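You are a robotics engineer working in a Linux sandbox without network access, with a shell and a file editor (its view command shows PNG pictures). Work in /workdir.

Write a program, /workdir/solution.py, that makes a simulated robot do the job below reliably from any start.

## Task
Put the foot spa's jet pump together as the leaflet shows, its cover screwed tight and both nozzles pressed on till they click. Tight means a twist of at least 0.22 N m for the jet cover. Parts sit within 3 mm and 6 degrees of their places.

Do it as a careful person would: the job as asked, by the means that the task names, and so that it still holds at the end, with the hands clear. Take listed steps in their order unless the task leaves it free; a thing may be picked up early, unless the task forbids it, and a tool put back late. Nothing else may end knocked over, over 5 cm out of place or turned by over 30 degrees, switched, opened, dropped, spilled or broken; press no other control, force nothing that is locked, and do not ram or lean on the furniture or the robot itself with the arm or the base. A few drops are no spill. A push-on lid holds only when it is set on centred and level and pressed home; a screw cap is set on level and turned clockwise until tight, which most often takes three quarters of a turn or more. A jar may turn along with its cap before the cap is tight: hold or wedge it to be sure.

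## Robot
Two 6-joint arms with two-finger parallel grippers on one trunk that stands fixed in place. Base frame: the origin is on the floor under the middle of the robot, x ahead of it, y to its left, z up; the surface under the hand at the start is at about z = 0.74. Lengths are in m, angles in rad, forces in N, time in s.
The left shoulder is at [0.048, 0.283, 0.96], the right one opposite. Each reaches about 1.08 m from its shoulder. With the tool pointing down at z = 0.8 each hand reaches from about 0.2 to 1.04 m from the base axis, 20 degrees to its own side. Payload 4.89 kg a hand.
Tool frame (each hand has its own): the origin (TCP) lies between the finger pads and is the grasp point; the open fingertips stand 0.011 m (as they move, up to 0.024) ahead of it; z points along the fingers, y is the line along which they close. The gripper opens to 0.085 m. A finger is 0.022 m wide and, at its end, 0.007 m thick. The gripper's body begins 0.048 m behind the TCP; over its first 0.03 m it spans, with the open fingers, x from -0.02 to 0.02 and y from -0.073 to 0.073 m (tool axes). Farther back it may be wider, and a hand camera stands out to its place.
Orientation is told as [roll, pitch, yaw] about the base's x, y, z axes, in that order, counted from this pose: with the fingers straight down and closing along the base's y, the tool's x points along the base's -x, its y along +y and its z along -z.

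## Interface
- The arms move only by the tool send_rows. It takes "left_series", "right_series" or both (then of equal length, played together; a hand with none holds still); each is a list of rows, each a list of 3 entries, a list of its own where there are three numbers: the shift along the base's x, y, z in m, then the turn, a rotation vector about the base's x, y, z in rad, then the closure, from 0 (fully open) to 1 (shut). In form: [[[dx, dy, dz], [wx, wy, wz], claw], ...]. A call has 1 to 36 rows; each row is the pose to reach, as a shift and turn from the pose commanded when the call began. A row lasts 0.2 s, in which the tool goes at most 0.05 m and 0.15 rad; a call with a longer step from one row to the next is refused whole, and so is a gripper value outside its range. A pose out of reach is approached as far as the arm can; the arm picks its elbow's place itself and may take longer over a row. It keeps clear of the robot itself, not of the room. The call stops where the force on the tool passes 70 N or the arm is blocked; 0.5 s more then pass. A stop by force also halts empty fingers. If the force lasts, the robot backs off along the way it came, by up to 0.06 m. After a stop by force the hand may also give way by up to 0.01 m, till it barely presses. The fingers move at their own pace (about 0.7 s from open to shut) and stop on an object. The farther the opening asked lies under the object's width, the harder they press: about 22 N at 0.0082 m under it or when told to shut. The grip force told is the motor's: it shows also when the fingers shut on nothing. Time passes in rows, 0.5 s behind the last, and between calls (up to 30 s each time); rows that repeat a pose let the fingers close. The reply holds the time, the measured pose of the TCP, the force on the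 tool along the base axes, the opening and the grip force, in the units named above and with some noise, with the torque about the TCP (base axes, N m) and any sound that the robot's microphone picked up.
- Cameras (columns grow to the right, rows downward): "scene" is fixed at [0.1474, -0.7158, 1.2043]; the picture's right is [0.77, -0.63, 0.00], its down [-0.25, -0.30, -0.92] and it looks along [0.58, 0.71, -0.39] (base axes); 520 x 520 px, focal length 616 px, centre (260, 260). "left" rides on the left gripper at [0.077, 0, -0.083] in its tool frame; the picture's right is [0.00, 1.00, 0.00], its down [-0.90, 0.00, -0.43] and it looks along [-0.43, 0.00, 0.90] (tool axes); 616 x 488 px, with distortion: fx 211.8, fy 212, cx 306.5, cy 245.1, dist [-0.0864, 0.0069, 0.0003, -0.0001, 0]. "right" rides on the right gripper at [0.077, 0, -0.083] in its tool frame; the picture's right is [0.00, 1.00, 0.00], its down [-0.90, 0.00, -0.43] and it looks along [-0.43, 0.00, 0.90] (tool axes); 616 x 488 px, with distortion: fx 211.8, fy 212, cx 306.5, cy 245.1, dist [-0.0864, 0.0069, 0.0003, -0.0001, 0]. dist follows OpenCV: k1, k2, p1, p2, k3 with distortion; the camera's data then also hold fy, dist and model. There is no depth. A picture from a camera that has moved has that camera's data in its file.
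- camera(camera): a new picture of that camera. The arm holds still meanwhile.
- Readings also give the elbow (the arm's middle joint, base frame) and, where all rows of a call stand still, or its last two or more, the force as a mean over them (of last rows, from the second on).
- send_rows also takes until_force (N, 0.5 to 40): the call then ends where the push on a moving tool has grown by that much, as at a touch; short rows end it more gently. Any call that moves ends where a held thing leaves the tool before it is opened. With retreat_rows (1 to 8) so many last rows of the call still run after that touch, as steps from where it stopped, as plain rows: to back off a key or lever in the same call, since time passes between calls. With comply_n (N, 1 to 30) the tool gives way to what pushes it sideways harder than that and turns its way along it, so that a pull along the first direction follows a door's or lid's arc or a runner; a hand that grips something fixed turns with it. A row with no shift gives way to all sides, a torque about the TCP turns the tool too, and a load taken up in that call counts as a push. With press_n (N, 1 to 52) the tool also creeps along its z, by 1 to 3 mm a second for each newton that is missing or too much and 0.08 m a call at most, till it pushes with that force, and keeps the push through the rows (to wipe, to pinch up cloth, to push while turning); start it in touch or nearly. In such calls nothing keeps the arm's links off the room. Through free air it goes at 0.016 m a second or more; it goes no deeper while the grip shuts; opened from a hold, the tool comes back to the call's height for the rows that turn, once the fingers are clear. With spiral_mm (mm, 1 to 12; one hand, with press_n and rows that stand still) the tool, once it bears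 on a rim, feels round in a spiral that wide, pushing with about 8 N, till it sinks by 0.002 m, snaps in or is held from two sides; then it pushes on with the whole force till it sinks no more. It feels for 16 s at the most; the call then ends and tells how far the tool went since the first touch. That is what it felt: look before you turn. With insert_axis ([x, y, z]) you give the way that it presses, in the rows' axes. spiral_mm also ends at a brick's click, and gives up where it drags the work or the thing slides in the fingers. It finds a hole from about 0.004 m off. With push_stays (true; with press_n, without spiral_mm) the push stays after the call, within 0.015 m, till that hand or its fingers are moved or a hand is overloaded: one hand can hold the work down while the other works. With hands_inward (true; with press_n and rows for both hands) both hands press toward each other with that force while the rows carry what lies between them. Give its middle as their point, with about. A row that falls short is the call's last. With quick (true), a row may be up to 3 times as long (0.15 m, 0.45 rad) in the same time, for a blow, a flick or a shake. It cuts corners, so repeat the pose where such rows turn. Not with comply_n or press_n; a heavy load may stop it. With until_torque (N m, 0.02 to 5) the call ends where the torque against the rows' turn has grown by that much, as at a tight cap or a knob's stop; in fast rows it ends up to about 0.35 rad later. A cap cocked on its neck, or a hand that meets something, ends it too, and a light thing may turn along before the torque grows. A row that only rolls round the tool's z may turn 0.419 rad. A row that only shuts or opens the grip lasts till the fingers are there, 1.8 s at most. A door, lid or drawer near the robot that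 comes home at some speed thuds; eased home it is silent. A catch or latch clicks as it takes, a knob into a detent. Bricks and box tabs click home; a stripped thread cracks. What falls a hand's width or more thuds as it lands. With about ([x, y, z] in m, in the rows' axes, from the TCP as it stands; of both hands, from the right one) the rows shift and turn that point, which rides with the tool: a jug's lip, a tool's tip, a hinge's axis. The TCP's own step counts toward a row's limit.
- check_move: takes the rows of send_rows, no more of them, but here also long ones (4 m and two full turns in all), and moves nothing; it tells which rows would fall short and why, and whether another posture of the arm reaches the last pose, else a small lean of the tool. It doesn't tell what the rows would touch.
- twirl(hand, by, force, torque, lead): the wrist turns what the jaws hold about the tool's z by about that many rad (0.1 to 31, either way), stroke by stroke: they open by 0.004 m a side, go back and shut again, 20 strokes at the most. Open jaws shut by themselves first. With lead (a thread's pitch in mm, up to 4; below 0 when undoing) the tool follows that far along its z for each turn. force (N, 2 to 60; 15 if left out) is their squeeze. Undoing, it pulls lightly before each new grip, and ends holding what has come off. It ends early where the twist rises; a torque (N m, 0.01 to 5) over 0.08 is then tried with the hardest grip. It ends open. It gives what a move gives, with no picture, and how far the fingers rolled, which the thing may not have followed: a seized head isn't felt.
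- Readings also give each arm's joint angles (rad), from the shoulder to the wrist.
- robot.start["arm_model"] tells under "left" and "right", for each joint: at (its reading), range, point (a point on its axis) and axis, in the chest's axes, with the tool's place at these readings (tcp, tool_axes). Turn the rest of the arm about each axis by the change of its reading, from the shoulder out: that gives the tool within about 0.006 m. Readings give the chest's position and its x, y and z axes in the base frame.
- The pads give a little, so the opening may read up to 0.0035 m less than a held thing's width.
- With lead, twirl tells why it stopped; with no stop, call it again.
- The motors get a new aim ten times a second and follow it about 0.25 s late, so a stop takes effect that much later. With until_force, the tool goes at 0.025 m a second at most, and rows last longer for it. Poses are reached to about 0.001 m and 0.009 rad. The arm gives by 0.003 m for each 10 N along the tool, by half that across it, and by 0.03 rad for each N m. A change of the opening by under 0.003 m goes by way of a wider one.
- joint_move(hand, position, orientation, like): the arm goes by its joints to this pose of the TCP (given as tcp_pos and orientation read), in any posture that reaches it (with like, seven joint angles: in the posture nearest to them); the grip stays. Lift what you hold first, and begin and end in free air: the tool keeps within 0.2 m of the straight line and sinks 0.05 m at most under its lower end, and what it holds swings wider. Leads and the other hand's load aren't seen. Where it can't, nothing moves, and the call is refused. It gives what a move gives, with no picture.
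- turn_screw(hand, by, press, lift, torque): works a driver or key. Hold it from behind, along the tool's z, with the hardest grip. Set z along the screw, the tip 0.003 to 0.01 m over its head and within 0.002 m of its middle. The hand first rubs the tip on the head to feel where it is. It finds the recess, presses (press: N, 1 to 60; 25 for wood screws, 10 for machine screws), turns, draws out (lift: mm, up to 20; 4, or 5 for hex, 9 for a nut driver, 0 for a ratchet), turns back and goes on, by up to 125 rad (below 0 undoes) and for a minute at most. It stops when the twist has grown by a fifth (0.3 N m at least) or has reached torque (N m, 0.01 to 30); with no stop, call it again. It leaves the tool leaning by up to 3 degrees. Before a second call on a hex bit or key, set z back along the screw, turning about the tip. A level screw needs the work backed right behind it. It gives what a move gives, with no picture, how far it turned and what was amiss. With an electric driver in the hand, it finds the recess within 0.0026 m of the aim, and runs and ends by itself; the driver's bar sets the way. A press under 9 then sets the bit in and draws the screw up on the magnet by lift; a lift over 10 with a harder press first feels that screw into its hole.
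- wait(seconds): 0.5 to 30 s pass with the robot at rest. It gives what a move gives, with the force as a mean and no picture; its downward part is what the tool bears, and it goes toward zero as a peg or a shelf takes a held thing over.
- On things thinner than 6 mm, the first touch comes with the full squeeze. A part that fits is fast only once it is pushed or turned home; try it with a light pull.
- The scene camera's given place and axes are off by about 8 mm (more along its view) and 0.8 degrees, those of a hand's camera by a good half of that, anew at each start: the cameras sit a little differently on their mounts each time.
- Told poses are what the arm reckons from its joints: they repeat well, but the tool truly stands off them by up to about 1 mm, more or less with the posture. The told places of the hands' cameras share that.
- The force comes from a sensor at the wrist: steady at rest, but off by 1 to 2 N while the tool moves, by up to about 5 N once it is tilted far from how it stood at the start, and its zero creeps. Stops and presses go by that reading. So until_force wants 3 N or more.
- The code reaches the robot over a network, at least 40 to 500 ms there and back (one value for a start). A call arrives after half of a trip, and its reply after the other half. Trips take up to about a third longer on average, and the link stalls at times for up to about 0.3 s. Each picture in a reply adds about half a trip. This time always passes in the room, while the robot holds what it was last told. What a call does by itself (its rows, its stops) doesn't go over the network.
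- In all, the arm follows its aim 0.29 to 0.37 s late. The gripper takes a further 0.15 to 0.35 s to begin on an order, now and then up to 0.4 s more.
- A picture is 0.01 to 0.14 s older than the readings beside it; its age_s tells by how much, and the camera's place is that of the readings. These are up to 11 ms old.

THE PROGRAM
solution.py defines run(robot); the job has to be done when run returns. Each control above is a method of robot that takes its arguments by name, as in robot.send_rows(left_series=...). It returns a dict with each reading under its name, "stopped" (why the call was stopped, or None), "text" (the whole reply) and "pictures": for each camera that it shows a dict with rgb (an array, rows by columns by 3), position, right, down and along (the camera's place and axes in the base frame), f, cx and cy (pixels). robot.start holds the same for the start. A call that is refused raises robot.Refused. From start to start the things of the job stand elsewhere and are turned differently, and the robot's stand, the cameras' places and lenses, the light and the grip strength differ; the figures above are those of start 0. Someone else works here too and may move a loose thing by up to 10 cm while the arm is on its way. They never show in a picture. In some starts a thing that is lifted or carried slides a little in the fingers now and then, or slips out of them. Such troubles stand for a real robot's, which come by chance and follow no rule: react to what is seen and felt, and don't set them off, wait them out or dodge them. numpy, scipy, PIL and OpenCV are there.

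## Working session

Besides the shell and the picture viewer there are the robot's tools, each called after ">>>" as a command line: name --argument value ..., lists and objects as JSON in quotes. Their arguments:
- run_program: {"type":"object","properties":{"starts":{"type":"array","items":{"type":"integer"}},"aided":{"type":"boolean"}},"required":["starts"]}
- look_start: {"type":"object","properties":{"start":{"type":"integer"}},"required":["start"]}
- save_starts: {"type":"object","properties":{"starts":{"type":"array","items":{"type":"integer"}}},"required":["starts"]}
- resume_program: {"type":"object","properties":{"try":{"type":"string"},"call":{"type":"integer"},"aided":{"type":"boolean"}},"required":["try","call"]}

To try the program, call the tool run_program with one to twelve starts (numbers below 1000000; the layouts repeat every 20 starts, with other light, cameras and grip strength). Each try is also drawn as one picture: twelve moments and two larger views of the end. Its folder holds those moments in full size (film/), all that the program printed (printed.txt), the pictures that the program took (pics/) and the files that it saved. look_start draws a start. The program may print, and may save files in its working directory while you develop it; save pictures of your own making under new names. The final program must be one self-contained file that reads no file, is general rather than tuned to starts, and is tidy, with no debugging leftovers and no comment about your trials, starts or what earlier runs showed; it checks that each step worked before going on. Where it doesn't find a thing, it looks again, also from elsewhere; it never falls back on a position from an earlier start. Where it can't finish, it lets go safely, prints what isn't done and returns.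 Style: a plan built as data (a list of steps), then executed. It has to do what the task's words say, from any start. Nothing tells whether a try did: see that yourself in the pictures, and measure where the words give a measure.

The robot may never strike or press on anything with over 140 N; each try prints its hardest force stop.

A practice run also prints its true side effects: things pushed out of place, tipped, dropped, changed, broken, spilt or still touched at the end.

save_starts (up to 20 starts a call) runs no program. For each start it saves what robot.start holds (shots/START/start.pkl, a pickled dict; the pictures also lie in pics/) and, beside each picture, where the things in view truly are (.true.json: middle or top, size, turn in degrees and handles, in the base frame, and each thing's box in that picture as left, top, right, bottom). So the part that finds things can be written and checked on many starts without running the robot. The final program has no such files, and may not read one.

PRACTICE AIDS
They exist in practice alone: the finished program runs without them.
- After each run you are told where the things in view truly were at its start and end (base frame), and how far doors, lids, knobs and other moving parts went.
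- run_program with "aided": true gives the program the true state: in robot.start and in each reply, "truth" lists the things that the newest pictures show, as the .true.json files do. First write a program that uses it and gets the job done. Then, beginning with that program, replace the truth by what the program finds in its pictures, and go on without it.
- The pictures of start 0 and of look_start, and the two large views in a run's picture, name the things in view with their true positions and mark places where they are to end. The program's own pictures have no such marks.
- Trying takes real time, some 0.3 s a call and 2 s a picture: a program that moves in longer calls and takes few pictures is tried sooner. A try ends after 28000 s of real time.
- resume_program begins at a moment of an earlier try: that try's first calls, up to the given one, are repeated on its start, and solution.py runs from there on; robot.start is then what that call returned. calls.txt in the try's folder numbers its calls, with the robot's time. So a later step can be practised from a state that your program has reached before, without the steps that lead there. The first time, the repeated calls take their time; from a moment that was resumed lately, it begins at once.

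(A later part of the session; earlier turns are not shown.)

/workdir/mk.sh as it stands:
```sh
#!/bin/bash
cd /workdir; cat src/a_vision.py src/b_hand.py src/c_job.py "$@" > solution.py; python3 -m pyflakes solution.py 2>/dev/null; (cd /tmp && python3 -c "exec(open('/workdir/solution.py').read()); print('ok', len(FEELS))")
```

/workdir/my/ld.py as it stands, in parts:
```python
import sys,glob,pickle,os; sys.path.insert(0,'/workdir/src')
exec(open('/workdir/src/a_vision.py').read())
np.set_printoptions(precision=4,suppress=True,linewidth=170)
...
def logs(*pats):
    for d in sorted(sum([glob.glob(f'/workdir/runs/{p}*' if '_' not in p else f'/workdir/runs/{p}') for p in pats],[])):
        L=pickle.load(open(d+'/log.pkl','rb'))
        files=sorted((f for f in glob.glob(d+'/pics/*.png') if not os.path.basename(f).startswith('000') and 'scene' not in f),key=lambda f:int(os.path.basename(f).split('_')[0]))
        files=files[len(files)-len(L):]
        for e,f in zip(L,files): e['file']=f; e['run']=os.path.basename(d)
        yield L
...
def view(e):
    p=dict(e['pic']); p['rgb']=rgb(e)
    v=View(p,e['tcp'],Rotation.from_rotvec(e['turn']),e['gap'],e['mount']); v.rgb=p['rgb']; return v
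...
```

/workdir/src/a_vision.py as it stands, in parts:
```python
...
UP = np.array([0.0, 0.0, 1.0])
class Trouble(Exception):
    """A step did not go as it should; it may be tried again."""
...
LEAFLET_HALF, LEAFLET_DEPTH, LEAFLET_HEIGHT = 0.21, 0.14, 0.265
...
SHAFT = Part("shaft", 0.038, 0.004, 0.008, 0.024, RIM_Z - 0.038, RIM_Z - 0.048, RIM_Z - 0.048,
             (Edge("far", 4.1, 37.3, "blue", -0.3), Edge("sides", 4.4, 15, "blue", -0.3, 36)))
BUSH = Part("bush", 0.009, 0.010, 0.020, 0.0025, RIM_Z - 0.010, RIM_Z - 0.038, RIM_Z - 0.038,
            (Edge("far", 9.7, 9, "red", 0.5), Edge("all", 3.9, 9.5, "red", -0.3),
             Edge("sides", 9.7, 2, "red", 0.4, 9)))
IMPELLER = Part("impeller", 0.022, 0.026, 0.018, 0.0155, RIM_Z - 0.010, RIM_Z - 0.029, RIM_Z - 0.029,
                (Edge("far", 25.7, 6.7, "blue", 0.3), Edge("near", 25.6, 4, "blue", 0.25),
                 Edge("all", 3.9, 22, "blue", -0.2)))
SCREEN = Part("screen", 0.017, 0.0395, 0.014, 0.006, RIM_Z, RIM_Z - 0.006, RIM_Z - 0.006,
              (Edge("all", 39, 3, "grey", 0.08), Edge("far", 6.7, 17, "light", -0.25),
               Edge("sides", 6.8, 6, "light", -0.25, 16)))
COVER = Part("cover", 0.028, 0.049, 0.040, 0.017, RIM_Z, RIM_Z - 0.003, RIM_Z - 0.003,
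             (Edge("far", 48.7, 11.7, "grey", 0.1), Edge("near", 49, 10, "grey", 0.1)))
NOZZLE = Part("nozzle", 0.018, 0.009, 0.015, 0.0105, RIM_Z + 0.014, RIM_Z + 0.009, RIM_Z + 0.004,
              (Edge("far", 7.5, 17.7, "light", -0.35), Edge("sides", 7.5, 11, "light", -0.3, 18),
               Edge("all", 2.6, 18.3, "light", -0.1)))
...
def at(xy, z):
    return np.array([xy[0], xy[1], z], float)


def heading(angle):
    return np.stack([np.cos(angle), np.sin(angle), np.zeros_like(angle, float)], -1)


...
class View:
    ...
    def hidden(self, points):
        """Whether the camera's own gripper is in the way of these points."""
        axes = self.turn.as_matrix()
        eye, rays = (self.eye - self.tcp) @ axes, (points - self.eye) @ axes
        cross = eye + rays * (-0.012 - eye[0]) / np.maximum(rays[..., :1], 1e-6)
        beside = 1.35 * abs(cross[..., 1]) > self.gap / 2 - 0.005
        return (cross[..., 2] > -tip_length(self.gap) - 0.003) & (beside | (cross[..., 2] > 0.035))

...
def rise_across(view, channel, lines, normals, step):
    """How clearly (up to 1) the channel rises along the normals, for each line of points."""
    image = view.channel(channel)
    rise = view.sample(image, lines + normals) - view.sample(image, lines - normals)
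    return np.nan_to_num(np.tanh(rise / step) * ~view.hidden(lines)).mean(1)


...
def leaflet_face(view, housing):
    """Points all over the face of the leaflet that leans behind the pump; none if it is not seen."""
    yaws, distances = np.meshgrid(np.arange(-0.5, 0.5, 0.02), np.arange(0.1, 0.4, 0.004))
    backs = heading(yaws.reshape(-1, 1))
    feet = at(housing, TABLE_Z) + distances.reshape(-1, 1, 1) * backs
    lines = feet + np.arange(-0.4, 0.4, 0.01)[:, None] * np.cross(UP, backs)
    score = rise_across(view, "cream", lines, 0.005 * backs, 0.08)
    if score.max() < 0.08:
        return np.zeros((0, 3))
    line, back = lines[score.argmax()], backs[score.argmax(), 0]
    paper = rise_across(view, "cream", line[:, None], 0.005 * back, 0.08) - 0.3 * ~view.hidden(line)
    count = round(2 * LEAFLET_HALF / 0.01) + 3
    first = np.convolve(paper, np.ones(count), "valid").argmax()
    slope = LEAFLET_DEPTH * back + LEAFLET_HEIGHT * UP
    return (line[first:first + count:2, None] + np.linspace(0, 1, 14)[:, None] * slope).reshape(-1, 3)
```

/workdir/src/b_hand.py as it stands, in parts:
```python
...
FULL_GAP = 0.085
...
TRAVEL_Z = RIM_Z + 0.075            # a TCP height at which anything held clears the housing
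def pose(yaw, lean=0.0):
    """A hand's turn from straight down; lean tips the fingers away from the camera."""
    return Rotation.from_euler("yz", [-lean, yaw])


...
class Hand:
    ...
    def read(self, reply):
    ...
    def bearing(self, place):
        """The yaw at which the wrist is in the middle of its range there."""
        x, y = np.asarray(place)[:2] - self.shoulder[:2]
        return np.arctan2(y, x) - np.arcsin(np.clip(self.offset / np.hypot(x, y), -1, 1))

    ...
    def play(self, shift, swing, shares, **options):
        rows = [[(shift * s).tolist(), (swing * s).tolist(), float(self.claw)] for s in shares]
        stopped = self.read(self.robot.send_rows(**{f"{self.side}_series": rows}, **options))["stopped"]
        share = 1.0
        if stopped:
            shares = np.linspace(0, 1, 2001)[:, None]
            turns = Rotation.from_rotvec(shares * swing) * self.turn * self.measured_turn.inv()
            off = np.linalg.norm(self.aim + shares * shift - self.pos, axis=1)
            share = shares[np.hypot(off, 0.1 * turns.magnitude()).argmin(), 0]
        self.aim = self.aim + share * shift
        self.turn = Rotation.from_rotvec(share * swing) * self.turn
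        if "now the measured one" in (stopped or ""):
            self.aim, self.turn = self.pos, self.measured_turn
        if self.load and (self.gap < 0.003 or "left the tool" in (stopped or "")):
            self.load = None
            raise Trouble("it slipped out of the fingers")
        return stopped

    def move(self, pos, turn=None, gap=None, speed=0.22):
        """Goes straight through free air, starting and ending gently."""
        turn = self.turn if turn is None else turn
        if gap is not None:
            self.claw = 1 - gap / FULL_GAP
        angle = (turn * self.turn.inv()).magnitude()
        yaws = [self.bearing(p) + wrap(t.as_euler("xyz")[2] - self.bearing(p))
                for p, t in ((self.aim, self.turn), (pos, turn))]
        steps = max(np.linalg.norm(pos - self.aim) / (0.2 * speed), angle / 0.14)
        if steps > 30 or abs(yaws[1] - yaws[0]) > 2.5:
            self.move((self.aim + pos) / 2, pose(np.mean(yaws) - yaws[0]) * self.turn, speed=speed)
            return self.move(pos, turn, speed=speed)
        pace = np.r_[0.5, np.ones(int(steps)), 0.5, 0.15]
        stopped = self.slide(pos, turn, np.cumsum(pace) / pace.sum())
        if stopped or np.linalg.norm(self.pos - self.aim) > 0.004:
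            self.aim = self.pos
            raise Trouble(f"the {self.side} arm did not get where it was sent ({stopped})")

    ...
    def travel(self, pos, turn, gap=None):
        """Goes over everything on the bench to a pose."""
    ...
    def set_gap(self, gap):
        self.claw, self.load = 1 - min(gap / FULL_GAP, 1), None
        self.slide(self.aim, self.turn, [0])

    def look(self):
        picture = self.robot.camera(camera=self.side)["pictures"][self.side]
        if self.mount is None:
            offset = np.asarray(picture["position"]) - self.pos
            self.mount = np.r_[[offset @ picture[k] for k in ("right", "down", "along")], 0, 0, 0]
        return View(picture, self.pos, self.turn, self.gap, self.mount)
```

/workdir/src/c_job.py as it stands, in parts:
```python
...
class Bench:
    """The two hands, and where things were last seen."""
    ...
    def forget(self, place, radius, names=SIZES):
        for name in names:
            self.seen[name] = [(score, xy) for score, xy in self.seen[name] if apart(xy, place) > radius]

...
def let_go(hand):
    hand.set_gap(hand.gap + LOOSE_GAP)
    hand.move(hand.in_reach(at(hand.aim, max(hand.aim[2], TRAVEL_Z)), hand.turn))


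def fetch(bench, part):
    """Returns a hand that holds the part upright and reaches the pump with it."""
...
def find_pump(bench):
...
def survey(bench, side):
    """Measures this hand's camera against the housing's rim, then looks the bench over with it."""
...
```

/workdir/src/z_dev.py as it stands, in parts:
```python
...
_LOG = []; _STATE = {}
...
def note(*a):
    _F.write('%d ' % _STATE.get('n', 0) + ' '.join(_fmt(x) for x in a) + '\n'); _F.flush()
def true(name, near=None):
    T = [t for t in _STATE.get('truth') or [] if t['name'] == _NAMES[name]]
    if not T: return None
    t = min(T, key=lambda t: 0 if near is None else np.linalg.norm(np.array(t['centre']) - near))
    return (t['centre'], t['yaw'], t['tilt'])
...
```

```bash
cd /workdir && sed -n '/==== slide the impeller/,$p' runs/012_start4/notes.txt | head -30 | cut -c1-250; echo; sed -n '/==== set the jet/,$p' runs/012_start19/notes.txt | cut -c1-220
```

```text
69 ==== slide the impeller onto the shaft
69 choose_grip (. . impeller [0.616 0.2 0.74]) -> (left -0.1508 0) 
72 measure (. (. . .) [0.616 0.2 0.74] 0.008) -> ([0.6168 0.2005 0.74] 1) ((0.618 0.201 0.751) -119 0)
72 choose_grip (. (left) impeller [0.6168 0.2005 0.74] None) -> (left -0.1497 0) 
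75 measure (. (. . .) [0.6168 0.2005 0.74] 0.006) -> ([0.6172 0.2006 0.74] 0.8917) ((0.618 0.201 0.751) -119 0)
77 lower (left [0.6172 0.2006 0.7795]) -> False ([0.6169 0.2006 0.7795] [-0.1 0 0.1] None)
78 set_gap (left 0) -> None (0.0168 23.9)
79 take (. impeller [0.616 0.2]) -> left 
80   >> (heard: thud stopped in row 5 (left hand): the held thing left the tool; the commanded pose is now the measured one)
81 set_gap (left 0.008) -> None (0.008 0.1)
84 set_gap (left 0.01) -> None (0.0099 0.2)
86 lower (left [0.7061 0.0597 0.8601] 6) -> False ([0.7064 0.0592 0.8597] [-0.5 -0.1 0.5] None)
86 feel_foot (. impeller 0 0.818) -> None 
90 choose_grip (. . impeller [0.688 0.23 0.74]) -> (left 1.112 0) 
93 measure (. (. . .) [0.69 0.224 0.74] 0.008) -> ([0.6889 0.2225 0.74] 0.3667) ((0.689 0.221 0.751) -49 180)
93 take (. impeller [0.688 0.23]) -> None 
96 choose_grip (. . impeller [0.684 0.236 0.74]) -> (left -1.279 0) 
99 measure (. (. . .) [0.688 0.218 0.74] 0.008) -> ([0.6885 0.2187 0.74] 0.4) ((0.689 0.221 0.751) -49 180)
99 choose_grip (. (left) impeller [0.6885 0.2187 0.74] None) -> (left -1.306 0) 
102 measure (. (. . .) [0.6885 0.2187 0.74] 0.006) -> ([0.6889 0.2178 0.74] 0.2833) ((0.689 0.221 0.751) -49 180)
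105 take (. impeller [0.684 0.236]) -> None 
105 choose_grip (. . impeller [0.688 0.218 0.74]) -> (left 2.293 0) 
108 measure (. (. . .) [0.686 0.224 0.74] 0.008) -> ([0.6859 0.2233 0.74] 0.4) ((0.689 0.221 0.751) -49 180)
108 choose_grip (. (left) impeller [0.6859 0.2233 0.74] None) -> (left 2.101 0) 
111 measure (. (. . .) [0.6859 0.2233 0.74] 0.006) -> ([0.6849 0.2248 0.74] 0.2) ((0.689 0.221 0.751) -49 180)
114 take (. impeller [0.688 0.218]) -> None 
124 choose_grip (. . impeller [0.698 0.218 0.74]) -> (left -2.305 0) 
126 measure (. (. . .) [0.684 0.218 0.74] 0.008) -> ([0.6853 0.2202 0.74] 0.3833) ((0.689 0.221 0.751) -49 180)
126 take (. impeller [0.698 0.218]) -> None 
128 choose_grip (. . impeller [0.684 0.212 0.74]) -> (left -0.1167 0) 

117 ==== set the jet cover on
117 choose_grip (. . cover [0.71 -0.018 0.74]) -> (left 0.7789 0) 
120 measure (. (. .) [0.71 -0.016 0.74] 0.008) -> ([0.7094 -0.0169 0.74] 0.9583) ((0.71 -0.017 0.754) 52 0)
120 measure (. (.) [0.7314 0.0116 0.761] 0.002) -> ([0.7313 0.0112 0.761] 1) 
120 measure (. (.) [0.6873 -0.0454 0.761] 0.002) -> ([0.6874 -0.0451 0.761] 1) 
120 spout_yaw (. [0.7094 -0.0169 0.74]) -> 0.9094 
120 choose_grip (. (left) cover [0.7094 -0.0169 0.74] 0.9094) -> (left 0.7799 0) 
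123 measure (. (. .) [0.7094 -0.0169 0.74] 0.006) -> ([0.7099 -0.0168 0.74] 0.8542) ((0.71 -0.017 0.754) 52 0)
125 lower (left [0.7099 -0.0168 0.7792]) -> False ([0.709 -0.0172 0.7794] [0.4 0.2 0.8] None)
126 set_gap (left 0) -> None (0.0396 36.6)
127 take (. cover [0.71 -0.018]) -> left 
128   >> (stopped in row 5 (left hand): the held thing left the tool; the commanded pose is now the measured one)
129 set_gap (left 0.008) -> None (0.008 0.1)
132 set_gap (left 0.032) -> None (0.032 0)
134 lower (left [0.7072 0.1601 0.8911] 6) -> False ([0.7072 0.1602 0.891] [0.1 0 0.1] None)
134 feel_foot (. cover 0 0.844) -> None 
138 choose_grip (. . cover [0.714 -0.022 0.74]) -> (left -1.624 0) 
141 measure (. (. .) [0.716 -0.022 0.74] 0.008) -> ([0.7149 -0.0206 0.74] 0.9583) ((0.715 -0.02 0.754) 60 0)
141 measure (. (.) [0.7329 0.0105 0.761] 0.002) -> ([0.7327 0.0109 0.761] 1) 
141 measure (. (.) [0.6969 -0.0518 0.761] 0.002) -> ([0.6967 -0.0513 0.761] 1) 
141 spout_yaw (. [0.7149 -0.0206 0.74]) -> 1.045 
141 choose_grip (. (left) cover [0.7149 -0.0206 0.74] 1.045) -> (left -1.622 0) 
144 measure (. (. .) [0.7149 -0.0206 0.74] 0.006) -> ([0.7147 -0.0203 0.74] 0.7917) ((0.715 -0.02 0.754) 60 0)
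146 lower (left [0.7147 -0.0203 0.7792]) -> False ([0.7149 -0.0203 0.7791] [0.4 -0.2 0.8] None)
147 set_gap (left 0) -> None (0.04 36.5)
148 take (. cover [0.714 -0.022]) -> left 
152 lower (left [0.7072 0.1601 0.8793]) -> True ([0.707 0.16 0.8831] [0 0.1 1.4] (foot 0.8438))
153 set_gap (left 0.0476) -> None (0.0476 0.1)
156 set_gap (left 0.032) -> None (0.0316 0)
158 lower (left [0.7072 0.1601 0.8911] 6) -> True ([0.7077 0.1597 0.8949] [0.7 0.1 1.1] None)
158 feel_foot (. cover 0 0.844) -> 0.8438 
158 ==== screw the jet cover tight
161 set_gap (left 0.032) -> None (0.032 0.1)
163 lower (left [0.7072 0.1601 0.8861] 6) -> True ([0.7078 0.1599 0.895] [0.6 0.4 1.5] None)
163 feel_foot (. cover 0 0.839) -> 0.8439 
166 measure (. (.) [0.7104 0.196 0.8649] 0.002) -> ([0.7109 0.1952 0.8649] 1) 
166 measure (. (.) [0.7039 0.1242 0.8649] 0.002) -> ([0.704 0.1243 0.8649] 1) 
166 spout_yaw (. [0.7072 0.1601 0.8439]) -> 1.474 
169 lower (left [0.7072 0.1601 0.8831]) -> False ([0.7072 0.1603 0.8827] [0.4 0.5 0.5] None)
170 set_gap (left 0) -> None (0.04 36.4)
172 set_gap (left 0.048) -> None (0.048 0)
175 measure (. (.) [0.7109 0.1959 0.8632] 0.002) -> ([0.7108 0.1951 0.8632] 1) 
175 measure (. (.) [0.7034 0.1243 0.8632] 0.002) -> ([0.7039 0.1239 0.8632] 1) 
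175 spout_yaw (. [0.7072 0.1601 0.8422]) -> 1.475 
178 lower (left [0.7072 0.1601 0.8814]) -> False ([0.7071 0.1599 0.8808] [0.1 0.1 0.4] None)
179 set_gap (left 0) -> None (0.04 37.4)
181 set_gap (left 0.048) -> None (0.048 0.1)
184 measure (. (.) [0.7104 0.196 0.8615] 0.002) -> ([0.7106 0.1955 0.8615] 1) 
184 measure (. (.) [0.7039 0.1242 0.8615] 0.002) -> ([0.7041 0.1242 0.8615] 1) 
184 spout_yaw (. [0.7072 0.1601 0.8405]) -> 1.479 
187 lower (left [0.7072 0.1601 0.8797]) -> False ([0.7072 0.1599 0.879] [0.5 0.5 0.5] None)
188 set_gap (left 0) -> None (0.04 36.6)
189   >> (stopped in row 24 (left hand): the torque grew by the amount asked; the commanded pose is now the measured one)
197 tighten (left 0.02 12) -> True (0.4 [0.2 0.2 0.5])
198 set_gap (left 0.048) -> None (0.048 0)
201 measure (. (.) [0.7066 0.1961 0.86] 0.002) -> ([0.7069 0.1952 0.86] 1) 
201 measure (. (.) [0.7077 0.1241 0.86] 0.002) -> ([0.7078 0.1236 0.86] 1) 
201 spout_yaw (. [0.7072 0.1601 0.839]) -> 1.582 
203 set_gap (left 0.032) -> None (0.0316 0.2)
205 lower (left [0.7072 0.1601 0.8861] 6) -> True ([0.7077 0.1599 0.8907] [0 -0.3 1.7] None)
205 feel_foot (. cover 0 0.839) -> 0.8396 
205 ==== press the first nozzle on
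205 choose_grip (. . nozzle [0.834 -0.054 0.74]) -> (left -1.601 0) 
208 measure (. (. . .) [0.832 -0.054 0.74] 0.008) -> ([0.832 -0.0518 0.74] 1) ((0.832 -0.052 0.749) 85 0)
208 choose_grip (. (left) nozzle [0.832 -0.0518 0.74] None) -> (left -1.6 0) 
211 measure (. (. . .) [0.832 -0.0518 0.74] 0.006) -> ([0.8318 -0.0517 0.74] 1) ((0.832 -0.052 0.749) 85 0)
213 lower (left [0.8318 -0.0517 0.7746]) -> False ([0.8322 -0.0514 0.7738] [-0.1 0 0.6] None)
214 set_gap (left 0) -> None (0.0156 36.4)
215 take (. nozzle [0.834 -0.054]) -> left 
219 lower (left [0.7068 0.1965 0.8862]) -> True ([0.7068 0.1964 0.8915] [0.8 0.2 0.6] (foot 0.8573))
220   >> (heard: snap)
220 lower (left [0.7068 0.1965 0.8715] 16 0.001) -> True ([0.7065 0.1964 0.8853] [0.5 0.1 1.5] (foot 0.8511))
221 set_gap (left 0.0236) -> None (0.0232 0)
224 set_gap (left 0.007) -> None (0.0068 0.1)
226 lower (left [0.7068 0.1961 0.8891] 6) -> True ([0.7068 0.196 0.8937] [-0.3 0.1 1.5] None)
227 lower (left [0.7068 0.1961 0.8737] 22 0.001) -> True ([0.707 0.196 0.8937] [-0.8 0.3 3.4] None)
227 feel_foot (. nozzle 1 0.851) -> 0.8516 
227 ==== press the second nozzle on
227 choose_grip (. . nozzle [0.882 -0.174 0.74]) -> (right -1.066 0) 
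231 measure (. (. . .) [0.886 -0.174 0.74] 0.008) -> ([0.8862 -0.1734 0.74] 1) ((0.886 -0.173 0.749) 58 0)
231 choose_grip (. (right) nozzle [0.8862 -0.1734 0.74] None) -> (right -1.066 0) 
234 measure (. (. . .) [0.8862 -0.1734 0.74] 0.006) -> ([0.8863 -0.1732 0.74] 1) ((0.886 -0.173 0.749) 58 0)
236 lower (right [0.8863 -0.1732 0.7746]) -> False ([0.886 -0.1728 0.7743] [0.2 -0.6 0.1] None)
237 set_gap (right 0) -> None (0.0149 36.5)
238 take (. nozzle [0.882 -0.174]) -> right 
242 lower (right [0.7796 -0.0401 0.7803]) -> False ([0.7798 -0.0398 0.7798] [0.3 -0.9 0.1] (foot 0.7455))
243 lower (right [0.7796 -0.0401 0.7683]) -> True ([0.7797 -0.0396 0.775] [0.4 -0.8 0.3] (foot 0.7407))
244 set_gap (right 0.0232) -> None (0.0228 0)
245 set_aside (. right) -> None 
245 choose_grip (. . nozzle [0.78 -0.04 0.74]) -> (left 1.789 0) 
248 measure (. (. . .) [0.78 -0.04 0.74] 0.008) -> ([0.7804 -0.0403 0.74] 0.9492) ((0.781 -0.04 0.749) 123 0)
248 choose_grip (. (left) nozzle [0.7804 -0.0403 0.74] None) -> (left 1.789 0) 
251 measure (. (. . .) [0.7804 -0.0403 0.74] 0.006) -> ([0.7808 -0.0395 0.74] 1) ((0.781 -0.04 0.749) 123 0)
253 lower (left [0.7808 -0.0395 0.7746]) -> False ([0.7811 -0.0402 0.7737] [0.4 0.3 0.5] None)
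254 set_gap (left 0) -> None (0.0144 37.3)
255 take (. nozzle [0.78 -0.04]) -> left 
260 lower (left [0.7076 0.1248 0.8861]) -> True ([0.7076 0.1247 0.8918] [0.4 0.2 0.8] (foot 0.8577))
261   >> (heard: snap)
261 lower (left [0.7076 0.1248 0.8718] 16 0.001) -> True ([0.7076 0.1247 0.8855] [0.4 0.5 1.9] (foot 0.8514))
262 set_gap (left 0.0224) -> None (0.0224 0.1)
265 set_gap (left 0.007) -> None (0.0072 0.1)
267 lower (left [0.7076 0.1241 0.8891] 6) -> True ([0.707 0.1235 0.8935] [0.7 0.4 1.1] None)
268 lower (left [0.7076 0.1241 0.8735] 22 0.001) -> True ([0.7074 0.1235 0.8935] [-0.2 0.5 2.5] None)
268 feel_foot (. nozzle -1 0.851) -> 0.8514 
268 ==== take the hands clear
270 cpu 15.38 t 556.3
```

```bash
cd /workdir && cat > src/x_drop.py <<'E'

def _xrun(robot):
    bench = Bench(robot); rng = np.random.default_rng(int(robot.start['left_tcp_pos'][0] * 1e4))
    find_pump(bench); survey(bench, 'right'); survey(bench, 'left')
    spots = [(0.50, 0.35), (0.62, 0.42), (0.52, 0.18), (0.52, -0.02), (0.52, -0.2), (0.55, -0.36), (0.66, -0.42)]
    for part, xy in zip((SHAFT, BUSH, IMPELLER, SCREEN, COVER, NOZZLE, NOZZLE), spots):
        try:
            hand = fetch(bench, part)
            lean = -1.75 if part.radius > 0.02 else -rng.uniform(1.2, 1.75)
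            turn = pose(hand.bearing(xy), lean)
            hand.travel(at(xy, 0.93), pose(hand.bearing(xy)))
            hand.move(at(xy, 0.97), turn); note('joints', hand.reply[hand.side + '_joint angles'], hand.force)
            robot.camera(camera='scene')
            hand.move(at(xy, 0.93)); hand.set_gap(FULL_GAP); hand.move(at(xy, 0.97))
            hand.move(at(xy, 0.98) + [0.1, 0, 0], pose(0)); hand.look()
            t = true(part.name, at(xy, 0.74)); note('LANDED', part.name, t, xy)
            if not t: continue
            c = np.array(t[0]); b = hand.bearing(c)
            for ahead, z, tw in ((0, TRAVEL_Z, 0), (0.07, 0.85, 0), (0.07, 0.85, 1.5)):
                hand.travel(at(c, z) + ahead * heading(b + tw), pose(b + tw), FULL_GAP); hand.look(); _LOG[-1]['tag'] = ('fallen', part.name, c)
            bench.forget(c, 0.03)
        except Trouble as e:
            note('TROUBLE', e); let_go(bench.hand)
_run = _xrun
E
./mk.sh src/z_dev.py src/x_drop.py
```

```text
ok 23
```

>>> run_program --starts '[14,17,9]' --aided true

```text
start 14: the program crashed; ended at 182 s after 100 calls; force stops 0; side effects: none; picture: runs/013_start14/film.png
truly, at the start (base frame, m): ceramic shaft middle [0.76, 0.224, 0.765], turned -80.0 degrees; thrust bush middle [0.717, 0.297, 0.744], turned -89.0 degrees; impeller middle [0.89, 0.282, 0.751], turned 7.0 degrees; hair screen middle [0.669, -0.248, 0.748], turned 44.0 degrees; jet cover middle [0.837, -0.133, 0.754], turned -165.0 degrees; jet nozzle middle [0.878, -0.233, 0.749], turned -122.0 degrees; jet nozzle middle [0.695, -0.104, 0.749], turned -85.0 degrees; drying block middle [0.76, 0.224, 0.749], turned -80.0 degrees
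truly, at the end (base frame, m): ceramic shaft middle [0.633, 0.349, 0.744], turned -89.0 degrees; thrust bush middle [0.497, 0.371, 0.744], turned 141.0 degrees; impeller middle [0.89, 0.282, 0.751], turned 7.0 degrees; jet cover middle [0.837, -0.133, 0.754], turned -165.0 degrees; jet nozzle middle [0.695, -0.104, 0.749], turned -85.0 degrees; drying block middle [0.76, 0.224, 0.749], turned -80.0 degrees
Traceback (most recent call last):
  File "solution.py", line 1131, in _xrun
    hand.move(at(xy, 0.97), turn); note('joints', hand.reply[hand.side + '_joint angles'], hand.force)
    ~~~~~~~~~^^^^^^^^^^^^^^^^^^^^
  File "solution.py", line 534, in move
    return self.move(pos, turn, speed=speed)
           ~~~~~~~~~^^^^^^^^^^^^^^^^^^^^^^^^
  File "solution.py", line 539, in move
    raise Trouble(f"the {self.side} arm did not get where it was sent ({stopped})")
<run_path>.Trouble: the right arm did not get where it was sent (None)

During handling of the above exception, another exception occurred:

Traceback (most recent call last):
  File "solution.py", line 1117, in run
    try: _run(_STATE['robot'])
         ~~~~^^^^^^^^^^^^^^^^^
  File "solution.py", line 1142, in _xrun
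    note('TROUBLE', e); let_go(bench.hand)
                        ~~~~~~^^^^^^^^^^^^
  File "solution.py", line 782, in let_go
    hand.move(hand.in_reach(at(hand.aim, max(hand.aim[2], TRAVEL_Z)), hand.turn))
    ~~~~~~~~~^^^^^^^^^^^^^^^^^^^^^^^^^^^^^^^^^^^^^^^^^^^^^^^^^^^^^^^^^^^^^^^^^^^^
  File "solution.py", line 533, in move
    self.move((self.aim + pos) / 2, pose(np.mean(yaws) - yaws[0]) * self.turn, speed=speed)
    ~~~~~~~~~^^^^^^^^^^^^^^^^^^^^^^^^^^^^^^^^^^^^^^^^^^^^^^^^^^^^^^^^^^^^^^^^^^^^^^^^^^^^^^
  File "solution.py", line 534, in move
    return self.move(pos, turn, speed=speed)
           ~~~~~~~~~^^^^^^^^^^^^^^^^^^^^^^^^
  File "solution.py", line 539, in move
    raise Trouble(f"the {self.side} arm did not get where it was sent ({stopped})")
<run_path>.Trouble: the right arm did not get where it was sent (None)

start 17: the program ran to its end; ended at 129 s after 76 calls; force stops 0; side effects: jet shaft on the floor; picture: runs/013_start17/film.png
truly, at the start (base frame, m): ceramic shaft middle [0.698, 0.225, 0.765], turned -54.0 degrees; thrust bush middle [0.913, 0.288, 0.744], turned -48.0 degrees; impeller middle [0.785, -0.082, 0.751], turned -16.0 degrees; hair screen middle [0.937, -0.081, 0.748], turned 105.0 degrees; jet cover middle [0.787, -0.205, 0.754], turned -139.0 degrees; jet nozzle middle [0.935, 0.133, 0.749], turned 166.0 degrees; jet nozzle middle [0.752, -0.319, 0.749], turned 155.0 degrees; drying block middle [0.698, 0.225, 0.749], turned -54.0 degrees
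truly, at the end (base frame, m): thrust bush middle [0.913, 0.288, 0.744], turned -48.0 degrees; impeller middle [0.785, -0.082, 0.751], turned -16.0 degrees; hair screen middle [0.937, -0.081, 0.748], turned 105.0 degrees; jet cover middle [0.787, -0.205, 0.754], turned -139.0 degrees; jet nozzle middle [0.935, 0.133, 0.749], turned 166.0 degrees; jet nozzle middle [0.752, -0.319, 0.749], turned 155.0 degrees

start 9: the program ran to its end; ended at 310 s after 171 calls; force stops 0; side effects: none; picture: runs/013_start9/film.png
truly, at the start (base frame, m): ceramic shaft middle [0.733, 0.288, 0.765], turned -102.0 degrees; thrust bush middle [0.701, 0.202, 0.744], turned -124.0 degrees; impeller middle [0.925, 0.252, 0.751], turned -56.0 degrees; hair screen middle [0.617, 0.055, 0.748], turned -68.0 degrees; jet cover middle [0.882, -0.038, 0.754], turned 94.0 degrees; jet nozzle middle [0.715, -0.15, 0.749], turned 179.0 degrees; jet nozzle middle [0.73, -0.04, 0.749], turned -62.0 degrees; drying block middle [0.733, 0.288, 0.749], turned -102.0 degrees
truly, at the end (base frame, m): ceramic shaft middle [0.446, 0.344, 0.744], turned -86.0 degrees; thrust bush middle [0.622, 0.417, 0.744], turned -131.0 degrees; impeller middle [0.479, 0.18, 0.751], turned -59.0 degrees; hair screen middle [0.498, -0.006, 0.748], turned -127.0 degrees; jet cover middle [0.6, -0.038, 0.754], turned 44.0 degrees; jet nozzle middle [0.715, -0.15, 0.749], turned 179.0 degrees; jet nozzle middle [0.725, -0.036, 0.749], turned -54.0 degrees; leaflet middle [1.081, 0.11, 0.873], turned -90.0 degrees; drying block middle [0.733, 0.288, 0.749], turned -102.0 degrees
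```

```bash
cd /workdir && grep -hE "LANDED|TROUBLE|joints|>>" runs/013*/notes.txt | cut -c1-200
```

```text
43 joints (-0.147 0.84 0 1.194 0.459 1.573 0) [2.2 -1.2 -2]
46   >> (heard: thud, thud)
50 LANDED shaft ((0.633 0.349 0.744) -89 90) (0.5 0.35)
73 joints (-0.241 1.295 0 0.389 -0.04 1.574 0.002) [2.5 -1.3 -2.1]
76   >> (heard: thud)
78   >> (left hand out of reach, approached as far as the arm can: row 4 (row 4: the arm would meet the robot's body; short by 0.003 m and 0.087 rad))
78 TROUBLE the left arm did not get where it was sent (None)
81   >> (left hand out of reach, approached as far as the arm can: row 1 (row 1: the arm is stretched; short by 0.009 m and 0.07 rad))
81 TROUBLE the left arm did not get where it was sent (None)
97   >> (right hand out of reach, approached as far as the arm can: row 14 (row 14: joint 3 at its end (1 is at the shoulder); short by 0.001 m and 0.105 rad))
97 TROUBLE the right arm did not get where it was sent (None)
98   >> (heard: thud)
100   >> (right hand out of reach, approached as far as the arm can: row 6 (row 6: joint 6 at its end (1 is at the shoulder); short by 0.001 m and 0.122 rad))
42 joints (-0.148 0.646 0 1.323 0.752 1.571 0.003) [-0.2 -1.7 -3.1]
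45   >> (heard: thud, thud)
48 LANDED shaft ((-0.101 0.754 0.004) 97 90) (0.5 0.35)
59   >> (left hand out of reach, approached as far as the arm can: row 7 (row 7: the arm would meet the robot's body; short by 0.008 m and 0.017 rad))
59 TROUBLE the left arm did not get where it was sent (None)
62   >> (left hand out of reach, approached as far as the arm can: row 1 (row 1: the arm would meet the robot's body; short by 0.021 m and 0.052 rad))
62 TROUBLE the left arm did not get where it was sent (None)
65   >> (left hand out of reach, approached as far as the arm can: row 1 (row 1: the arm would meet the robot's body; short by 0.017 m and 0.07 rad))
65 TROUBLE the left arm did not get where it was sent (None)
68   >> (left hand out of reach, approached as far as the arm can: row 1 (row 1: the arm would meet the robot's body; short by 0.021 m and 0.0 rad))
68 TROUBLE the left arm did not get where it was sent (None)
71   >> (left hand out of reach, approached as far as the arm can: row 1 (row 1: the arm would meet the robot's body; short by 0.021 m and 0.035 rad))
71 TROUBLE the left arm did not get where it was sent (None)
74   >> (left hand out of reach, approached as far as the arm can: row 1 (row 1: the arm would meet the robot's body; short by 0.019 m and 0.07 rad))
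74 TROUBLE the left arm did not get where it was sent (None)
42 joints (-0.148 0.728 0 1.26 0.628 1.571 0.003) [-0.2 2.1 2.3]
45   >> (heard: thud)
48 LANDED shaft ((0.446 0.344 0.744) -86 90) (0.5 0.35)
70 joints (-0.243 1.021 0 0.684 0.4 1.569 -0.002) [-1.3 2 2.5]
73   >> (heard: thud)
76 LANDED bush ((0.622 0.417 0.744) -131 180) (0.62 0.42)
99 joints (0.22 1.127 0 0.749 0.124 1.569 -0.002) [-0.7 3.1 1.3]
101   >> (the left wrist leant on something, up to 9 N)
102   >> (the left wrist leant on something, up to 9 N heard: thud)
103   >> (the left wrist leant on something, up to 7 N)
106 LANDED impeller ((0.479 0.18 0.751) -59 0) (0.52 0.18)
129   >> (left hand out of reach, approached as far as the arm can: row 11 (row 11: joint 3 at its end (1 is at the shoulder); short by 0.002 m and 0.105 rad))
129 TROUBLE the left arm did not get where it was sent (None)
156 TROUBLE the fingers met something on their way to the cover
166 TROUBLE the fingers did not close on the nozzle
169   >> (left hand out of reach, approached as far as the arm can: row 3 (row 3: joint 3 at its end (1 is at the shoulder); short by 0.035 m and 0.035 rad))
169 TROUBLE the left arm did not get where it was sent (None)
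```

```bash
cd /workdir && python3 - <<'E'
p='/workdir/src/a_vision.py'; s=open(p).read()
a=s.index("    paper = rise_across(view"); 
s=s[:a]+'''    paper = rise_across(view, "cream", line[:, None], 0.005 * back, 0.04) - 0.3 * ~view.hidden(line)
    count = round(2 * LEAFLET_HALF / 0.01) + 1
    covered = np.convolve(paper, np.ones(count), "valid")
    firsts = np.flatnonzero(covered > covered.max() - 1)
    foot = line[firsts[0]:firsts[-1] + count:2]
    slope = LEAFLET_DEPTH * back + LEAFLET_HEIGHT * UP
    return (foot[:, None] + np.linspace(0, 1, 14)[:, None] * slope).reshape(-1, 3)
'''
open(p,'w').write(s)
p='/workdir/src/b_hand.py'; s=open(p).read()
s=s.replace('''        if "now the measured one" in (stopped or ""):
            self.aim, self.turn = self.pos, self.measured_turn
''','''        short = "out of reach" in self.reply["text"]
        if short or "now the measured one" in (stopped or ""):
            self.aim, self.turn = self.pos, self.measured_turn
''')
s=s.replace('''            raise Trouble("it slipped out of the fingers")
''','''            raise Trouble("it slipped out of the fingers")
        if short:
            raise Trouble(f"the {self.side} arm does not reach that far")
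''')
s=s.replace('''        if stopped or np.linalg.norm(self.pos - self.aim) > 0.004:
            self.aim = self.pos
''','''        if stopped or np.linalg.norm(self.pos - self.aim) > 0.004:
            self.aim, self.turn = self.pos, self.measured_turn
''')
open(p,'w').write(s)
E
python3 - <<'E'
exec(open('/workdir/my/ld.py').read())
for L in logs('009','010','011'):
    lf=[t for e in L for t in (e['truth'] or []) if 'leaflet' in t['name']][0]
    H=[e['housing'] for e in L if e['housing'] is not None][-1]
    M={x['side']:x['mount'] for x in L}
    e=[e for e in L if e['tag'][0]=='cal' and e['side']=='left'][0]
    e['mount']=M[e['side']]; P=leaflet_face(view(e),H); yaw=np.radians(lf['yaw']+90)
    d=(P-lf['centre']); a=d@heading(yaw); b=d@heading(yaw+np.pi/2)
    print(np.round([a.min(),b.min(),b.max()],2),end=' ')
E
./mk.sh src/z_dev.py
```

```text
[-0.1  -0.22  0.22] [-0.1  -0.22  0.22] [-0.1  -0.22  0.23] [-0.1  -0.22  0.22] [-0.1  -0.41  0.21] [-0.1  -0.22  0.25] [-0.1  -0.22  0.22] [-0.1  -0.23  0.22] [-0.1  -0.39  0.23] [-0.1  -0.22  0.2 ] [-0.1  -0.39  0.23] [-0.1  -0.22  0.22] [-0.09 -0.38  0.24] [-0.1  -0.22  0.22] [-0.1  -0.22  0.2 ] [-0.09 -0.22  0.22] [-0.1  -0.22  0.22] [-0.1  -0.22  0.24] [-0.1  -0.38  0.24] [-0.1  -0.22  0.2 ] [-0.1  -0.21  0.23] [-0.1  -0.23  0.22] [-0.1  -0.22  0.22] ok 23
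```

>>> run_program --starts '[41,42,43,45,46,47,48,49,51,52,56,58]' --aided true

```text
start 41: the program ran to its end; ended at 457 s after 223 calls; force stops 0; side effects: none; picture: runs/014_start41/film.png
truly, at the start (base frame, m): ceramic shaft middle [0.546, 0.113, 0.765], turned -98.0 degrees; thrust bush middle [0.607, 0.38, 0.744], turned 48.0 degrees; impeller middle [0.784, 0.25, 0.751], turned -108.0 degrees; hair screen middle [0.659, -0.134, 0.748], turned -138.0 degrees; jet cover middle [0.695, -0.304, 0.754], turned 173.0 degrees; jet nozzle middle [0.529, -0.254, 0.749], turned -89.0 degrees; jet nozzle middle [0.749, -0.095, 0.749], turned -107.0 degrees; drying block middle [0.546, 0.113, 0.749], turned -98.0 degrees
truly, at the end (base frame, m): impeller middle [0.657, 0.06, 0.829], turned -126.0 degrees; jet cover middle [0.657, 0.06, 0.853], turned 88.0 degrees; jet nozzle middle [0.656, 0.024, 0.86], turned 99.0 degrees; jet nozzle middle [0.658, 0.096, 0.86], turned -34.0 degrees
The jet pump is assembled.

start 42: the program ran to its end; ended at 413 s after 221 calls; force stops 0; side effects: none; picture: runs/014_start42/film.png
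truly, at the start (base frame, m): ceramic shaft middle [0.775, 0.241, 0.765], turned -74.0 degrees; thrust bush middle [0.894, 0.065, 0.744], turned 30.0 degrees; impeller middle [0.607, 0.106, 0.751], turned 168.0 degrees; hair screen middle [0.64, -0.011, 0.748], turned 5.0 degrees; jet cover middle [0.856, -0.073, 0.754], turned 43.0 degrees; jet nozzle middle [0.733, -0.084, 0.749], turned 26.0 degrees; jet nozzle middle [0.792, -0.215, 0.749], turned 108.0 degrees; drying block middle [0.775, 0.241, 0.749], turned -74.0 degrees
truly, at the end (base frame, m): hair screen middle [0.758, 0.06, 0.849], turned 13.0 degrees; jet cover middle [0.757, 0.06, 0.853], turned -94.0 degrees; jet nozzle middle [0.759, 0.096, 0.86], turned 96.0 degrees; jet nozzle middle [0.755, 0.024, 0.86], turned -171.0 degrees
The jet pump is assembled.

start 43: the program ran to its end; ended at 409 s after 223 calls; force stops 0; side effects: none; picture: runs/014_start43/film.png
truly, at the start (base frame, m): ceramic shaft middle [0.58, 0.239, 0.765], turned -124.0 degrees; thrust bush middle [0.602, 0.019, 0.744], turned 91.0 degrees; impeller middle [0.712, -0.014, 0.751], turned 170.0 degrees; hair screen middle [0.806, 0.277, 0.748], turned 132.0 degrees; jet cover middle [0.669, -0.122, 0.754], turned 73.0 degrees; jet nozzle middle [0.835, 0.105, 0.749], turned 56.0 degrees; jet nozzle middle [0.766, -0.122, 0.749], turned 73.0 degrees; drying block middle [0.58, 0.239, 0.749], turned -124.0 degrees
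truly, at the end (base frame, m): jet cover middle [0.707, 0.11, 0.853], turned -93.0 degrees; jet nozzle middle [0.705, 0.074, 0.86], turned 20.0 degrees; jet nozzle middle [0.709, 0.146, 0.86], turned 148.0 degrees
The jet pump is assembled.

start 45: the program ran to its end; ended at 438 s after 225 calls; force stops 0; side effects: none; picture: runs/014_start45/film.png
truly, at the start (base frame, m): ceramic shaft middle [0.666, 0.135, 0.765], turned -92.0 degrees; thrust bush middle [0.657, 0.203, 0.744], turned 137.0 degrees; impeller middle [0.823, 0.209, 0.751], turned -131.0 degrees; hair screen middle [0.81, -0.044, 0.748], turned -80.0 degrees; jet cover middle [0.761, -0.349, 0.754], turned 52.0 degrees; jet nozzle middle [0.815, -0.21, 0.749], turned 25.0 degrees; jet nozzle middle [0.57, -0.22, 0.749], turned 158.0 degrees; drying block middle [0.666, 0.135, 0.749], turned -92.0 degrees
truly, at the end (base frame, m): hair screen middle [0.706, -0.04, 0.849], turned 77.0 degrees; jet cover middle [0.707, -0.04, 0.853], turned -93.0 degrees; jet nozzle middle [0.709, -0.004, 0.86], turned 111.0 degrees; jet nozzle middle [0.705, -0.076, 0.86], turned -119.0 degrees
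The jet pump is assembled.

start 46: the program ran to its end; ended at 455 s after 245 calls; force stops 0; side effects: none; picture: runs/014_start46/film.png
truly, at the start (base frame, m): ceramic shaft middle [0.558, 0.139, 0.765], turned -86.0 degrees; thrust bush middle [0.65, 0.392, 0.744], turned 87.0 degrees; impeller middle [0.804, 0.295, 0.751], turned -127.0 degrees; hair screen middle [0.752, -0.119, 0.748], turned 132.0 degrees; jet cover middle [0.797, 0.023, 0.754], turned -53.0 degrees; jet nozzle middle [0.612, -0.018, 0.749], turned 73.0 degrees; jet nozzle middle [0.69, -0.303, 0.749], turned 97.0 degrees; drying block middle [0.558, 0.139, 0.749], turned -86.0 degrees; leaflet middle [0.981, 0.11, 0.873], turned -90.0 degrees
truly, at the end (base frame, m): jet cover middle [0.657, 0.11, 0.853], turned 85.0 degrees; jet nozzle middle [0.66, 0.146, 0.86], turned 64.0 degrees; jet nozzle middle [0.654, 0.074, 0.86], turned 60.0 degrees
Trouble at 'press the second nozzle on': there is no room to grip the nozzle
The jet pump is assembled.

start 47: the program ran to its end; ended at 470 s after 221 calls; force stops 0; side effects: none; picture: runs/014_start47/film.png
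truly, at the start (base frame, m): ceramic shaft middle [0.737, 0.265, 0.765], turned -55.0 degrees; thrust bush middle [0.793, 0.082, 0.744], turned -6.0 degrees; impeller middle [0.498, 0.276, 0.751], turned 9.0 degrees; hair screen middle [0.549, 0.075, 0.748], turned 148.0 degrees; jet cover middle [0.706, -0.05, 0.754], turned -32.0 degrees; jet nozzle middle [0.815, -0.046, 0.749], turned -25.0 degrees; jet nozzle middle [0.582, -0.269, 0.749], turned 111.0 degrees; drying block middle [0.737, 0.265, 0.749], turned -55.0 degrees
truly, at the end (base frame, m): jet cover middle [0.657, 0.16, 0.853], turned 87.0 degrees; jet nozzle middle [0.655, 0.124, 0.86], turned 46.0 degrees; jet nozzle middle [0.659, 0.196, 0.86], turned -161.0 degrees; pleated filter middle [0.602, -0.845, 0.751], turned -90.0 degrees
The jet pump is assembled.

start 48: the program ran to its end; ended at 626 s after 320 calls; force stops 0; side effects: none; picture: runs/014_start48/film.png
truly, at the start (base frame, m): ceramic shaft middle [0.798, 0.068, 0.765], turned -108.0 degrees; thrust bush middle [0.703, 0.107, 0.744], turned -7.0 degrees; impeller middle [0.706, 0.235, 0.751], turned -141.0 degrees; hair screen middle [0.816, -0.357, 0.748], turned 84.0 degrees; jet cover middle [0.82, -0.211, 0.754], turned 0.0 degrees; jet nozzle middle [0.593, 0.013, 0.749], turned -120.0 degrees; jet nozzle middle [0.587, -0.176, 0.749], turned -38.0 degrees
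truly, at the end (base frame, m): impeller middle [0.708, -0.041, 0.829], turned -94.0 degrees; jet cover middle [0.707, -0.04, 0.853], turned -92.0 degrees; jet nozzle middle [0.641, -0.045, 0.749], turned 162.0 degrees; jet nozzle middle [0.709, -0.004, 0.86], turned 153.0 degrees
Trouble at 'slide the thrust bush onto the shaft': it slipped out of the fingers
Trouble at 'press the second nozzle on': it slipped out of the fingers
Trouble at 'press the second nozzle on': there is no room to grip the nozzle
Trouble at 'press the second nozzle on': the fingers did not close on the nozzle
Trouble at 'press the second nozzle on': the fingers did not close on the nozzle
Trouble at 'press the second nozzle on': it slipped out of the fingers
Not done: press the second nozzle on; take the hands clear

start 49: the program ran to its end; ended at 472 s after 251 calls; force stops 0; side effects: none; picture: runs/014_start49/film.png
truly, at the start (base frame, m): ceramic shaft middle [0.734, 0.288, 0.765], turned -102.0 degrees; thrust bush middle [0.701, 0.201, 0.744], turned -124.0 degrees; impeller middle [0.925, 0.251, 0.751], turned -56.0 degrees; hair screen middle [0.617, 0.054, 0.748], turned -68.0 degrees; jet cover middle [0.882, -0.038, 0.754], turned 94.0 degrees; jet nozzle middle [0.715, -0.15, 0.749], turned 179.0 degrees; jet nozzle middle [0.73, -0.041, 0.749], turned -62.0 degrees; drying block middle [0.734, 0.288, 0.749], turned -102.0 degrees
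truly, at the end (base frame, m): jet cover middle [0.757, 0.11, 0.853], turned -94.0 degrees; jet nozzle middle [0.755, 0.074, 0.86], turned 49.0 degrees; jet nozzle middle [0.759, 0.146, 0.86], turned 155.0 degrees
The jet pump is assembled.

start 51: the program ran to its end; ended at 476 s after 243 calls; force stops 0; side effects: none; picture: runs/014_start51/film.png
truly, at the start (base frame, m): ceramic shaft middle [0.709, 0.138, 0.765], turned -74.0 degrees; thrust bush middle [0.596, -0.062, 0.744], turned -19.0 degrees; impeller middle [0.847, 0.126, 0.751], turned 23.0 degrees; hair screen middle [0.658, -0.292, 0.748], turned 78.0 degrees; jet cover middle [0.79, -0.158, 0.754], turned -148.0 degrees; jet nozzle middle [0.846, -0.035, 0.749], turned -20.0 degrees; jet nozzle middle [0.593, -0.163, 0.749], turned 57.0 degrees; drying block middle [0.709, 0.138, 0.749], turned -74.0 degrees
truly, at the end (base frame, m): impeller middle [0.707, -0.041, 0.829], turned -59.0 degrees; jet cover middle [0.707, -0.04, 0.853], turned -93.0 degrees; jet nozzle middle [0.709, -0.004, 0.86], turned 117.0 degrees; jet nozzle middle [0.705, -0.076, 0.86], turned -160.0 degrees
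Trouble at 'slide the thrust bush onto the shaft': the left arm did not get where it was sent (stopped in row 2 (left hand): the held thing left the tool; the commanded pose is now the measured one)
The jet pump is assembled.

start 52: the program ran to its end; ended at 562 s after 257 calls; force stops 0; side effects: none; picture: runs/014_start52/film.png
truly, at the start (base frame, m): ceramic shaft middle [0.554, 0.19, 0.765], turned -111.0 degrees; thrust bush middle [0.789, 0.152, 0.744], turned 139.0 degrees; impeller middle [0.68, -0.046, 0.751], turned 68.0 degrees; hair screen middle [0.807, -0.048, 0.748], turned -59.0 degrees; jet cover middle [0.505, 0.045, 0.754], turned -70.0 degrees; jet nozzle middle [0.436, -0.08, 0.749], turned 66.0 degrees; jet nozzle middle [0.668, -0.23, 0.749], turned 82.0 degrees; drying block middle [0.554, 0.19, 0.749], turned -111.0 degrees
truly, at the end (base frame, m): jet cover middle [0.657, 0.06, 0.853], turned 86.0 degrees; jet nozzle middle [0.659, 0.096, 0.86], turned 79.0 degrees; jet nozzle middle [0.655, 0.024, 0.86], turned 96.0 degrees
Trouble at 'slide the thrust bush onto the shaft': the left arm did not get where it was sent (stopped in row 3 (left hand): the held thing left the tool; the commanded pose is now the measured one)
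The jet pump is assembled.

start 56: the program ran to its end; ended at 513 s after 260 calls; force stops 0; side effects: none; picture: runs/014_start56/film.png
truly, at the start (base frame, m): ceramic shaft middle [0.519, 0.191, 0.765], turned -93.0 degrees; thrust bush middle [0.673, 0.26, 0.744], turned -14.0 degrees; impeller middle [0.701, 0.398, 0.751], turned 128.0 degrees; hair screen middle [0.457, -0.029, 0.748], turned 114.0 degrees; jet cover middle [0.864, -0.177, 0.754], turned -139.0 degrees; jet nozzle middle [0.813, 0.044, 0.749], turned -21.0 degrees; jet nozzle middle [0.581, -0.269, 0.749], turned 135.0 degrees; drying block middle [0.519, 0.191, 0.749], turned -93.0 degrees; leaflet middle [0.98, 0.149, 0.873], turned -91.0 degrees
truly, at the end (base frame, m): hair screen middle [0.657, 0.06, 0.85], turned 59.0 degrees; jet cover middle [0.657, 0.06, 0.853], turned 86.0 degrees; jet nozzle middle [0.654, 0.024, 0.86], turned -26.0 degrees; jet nozzle middle [0.66, 0.096, 0.86], turned 160.0 degrees
Trouble at 'lay the hair screen on its ledge': the fingers did not close on the screen
The jet pump is assembled.

start 58: the program ran to its end; ended at 486 s after 241 calls; force stops 0; side effects: none; picture: runs/014_start58/film.png
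truly, at the start (base frame, m): ceramic shaft middle [0.791, 0.161, 0.765], turned -68.0 degrees; thrust bush middle [0.546, 0.028, 0.744], turned 72.0 degrees; impeller middle [0.674, 0.266, 0.751], turned 126.0 degrees; hair screen middle [0.732, -0.241, 0.748], turned 132.0 degrees; jet cover middle [0.57, -0.171, 0.754], turned 120.0 degrees; jet nozzle middle [0.829, -0.018, 0.749], turned -57.0 degrees; jet nozzle middle [0.626, -0.044, 0.749], turned 87.0 degrees; drying block middle [0.791, 0.161, 0.749], turned -68.0 degrees; leaflet middle [0.963, 0.082, 0.873], turned -91.0 degrees
truly, at the end (base frame, m): impeller middle [0.706, 0.06, 0.829], turned 41.0 degrees; jet cover middle [0.707, 0.06, 0.853], turned -93.0 degrees; jet nozzle middle [0.705, 0.024, 0.86], turned 13.0 degrees; jet nozzle middle [0.709, 0.096, 0.86], turned 82.0 degrees
Trouble at 'slide the thrust bush onto the shaft': the left arm did not get where it was sent (stopped in row 2 (left hand): the held thing left the tool; the commanded pose is now the measured one)
The jet pump is assembled.
```

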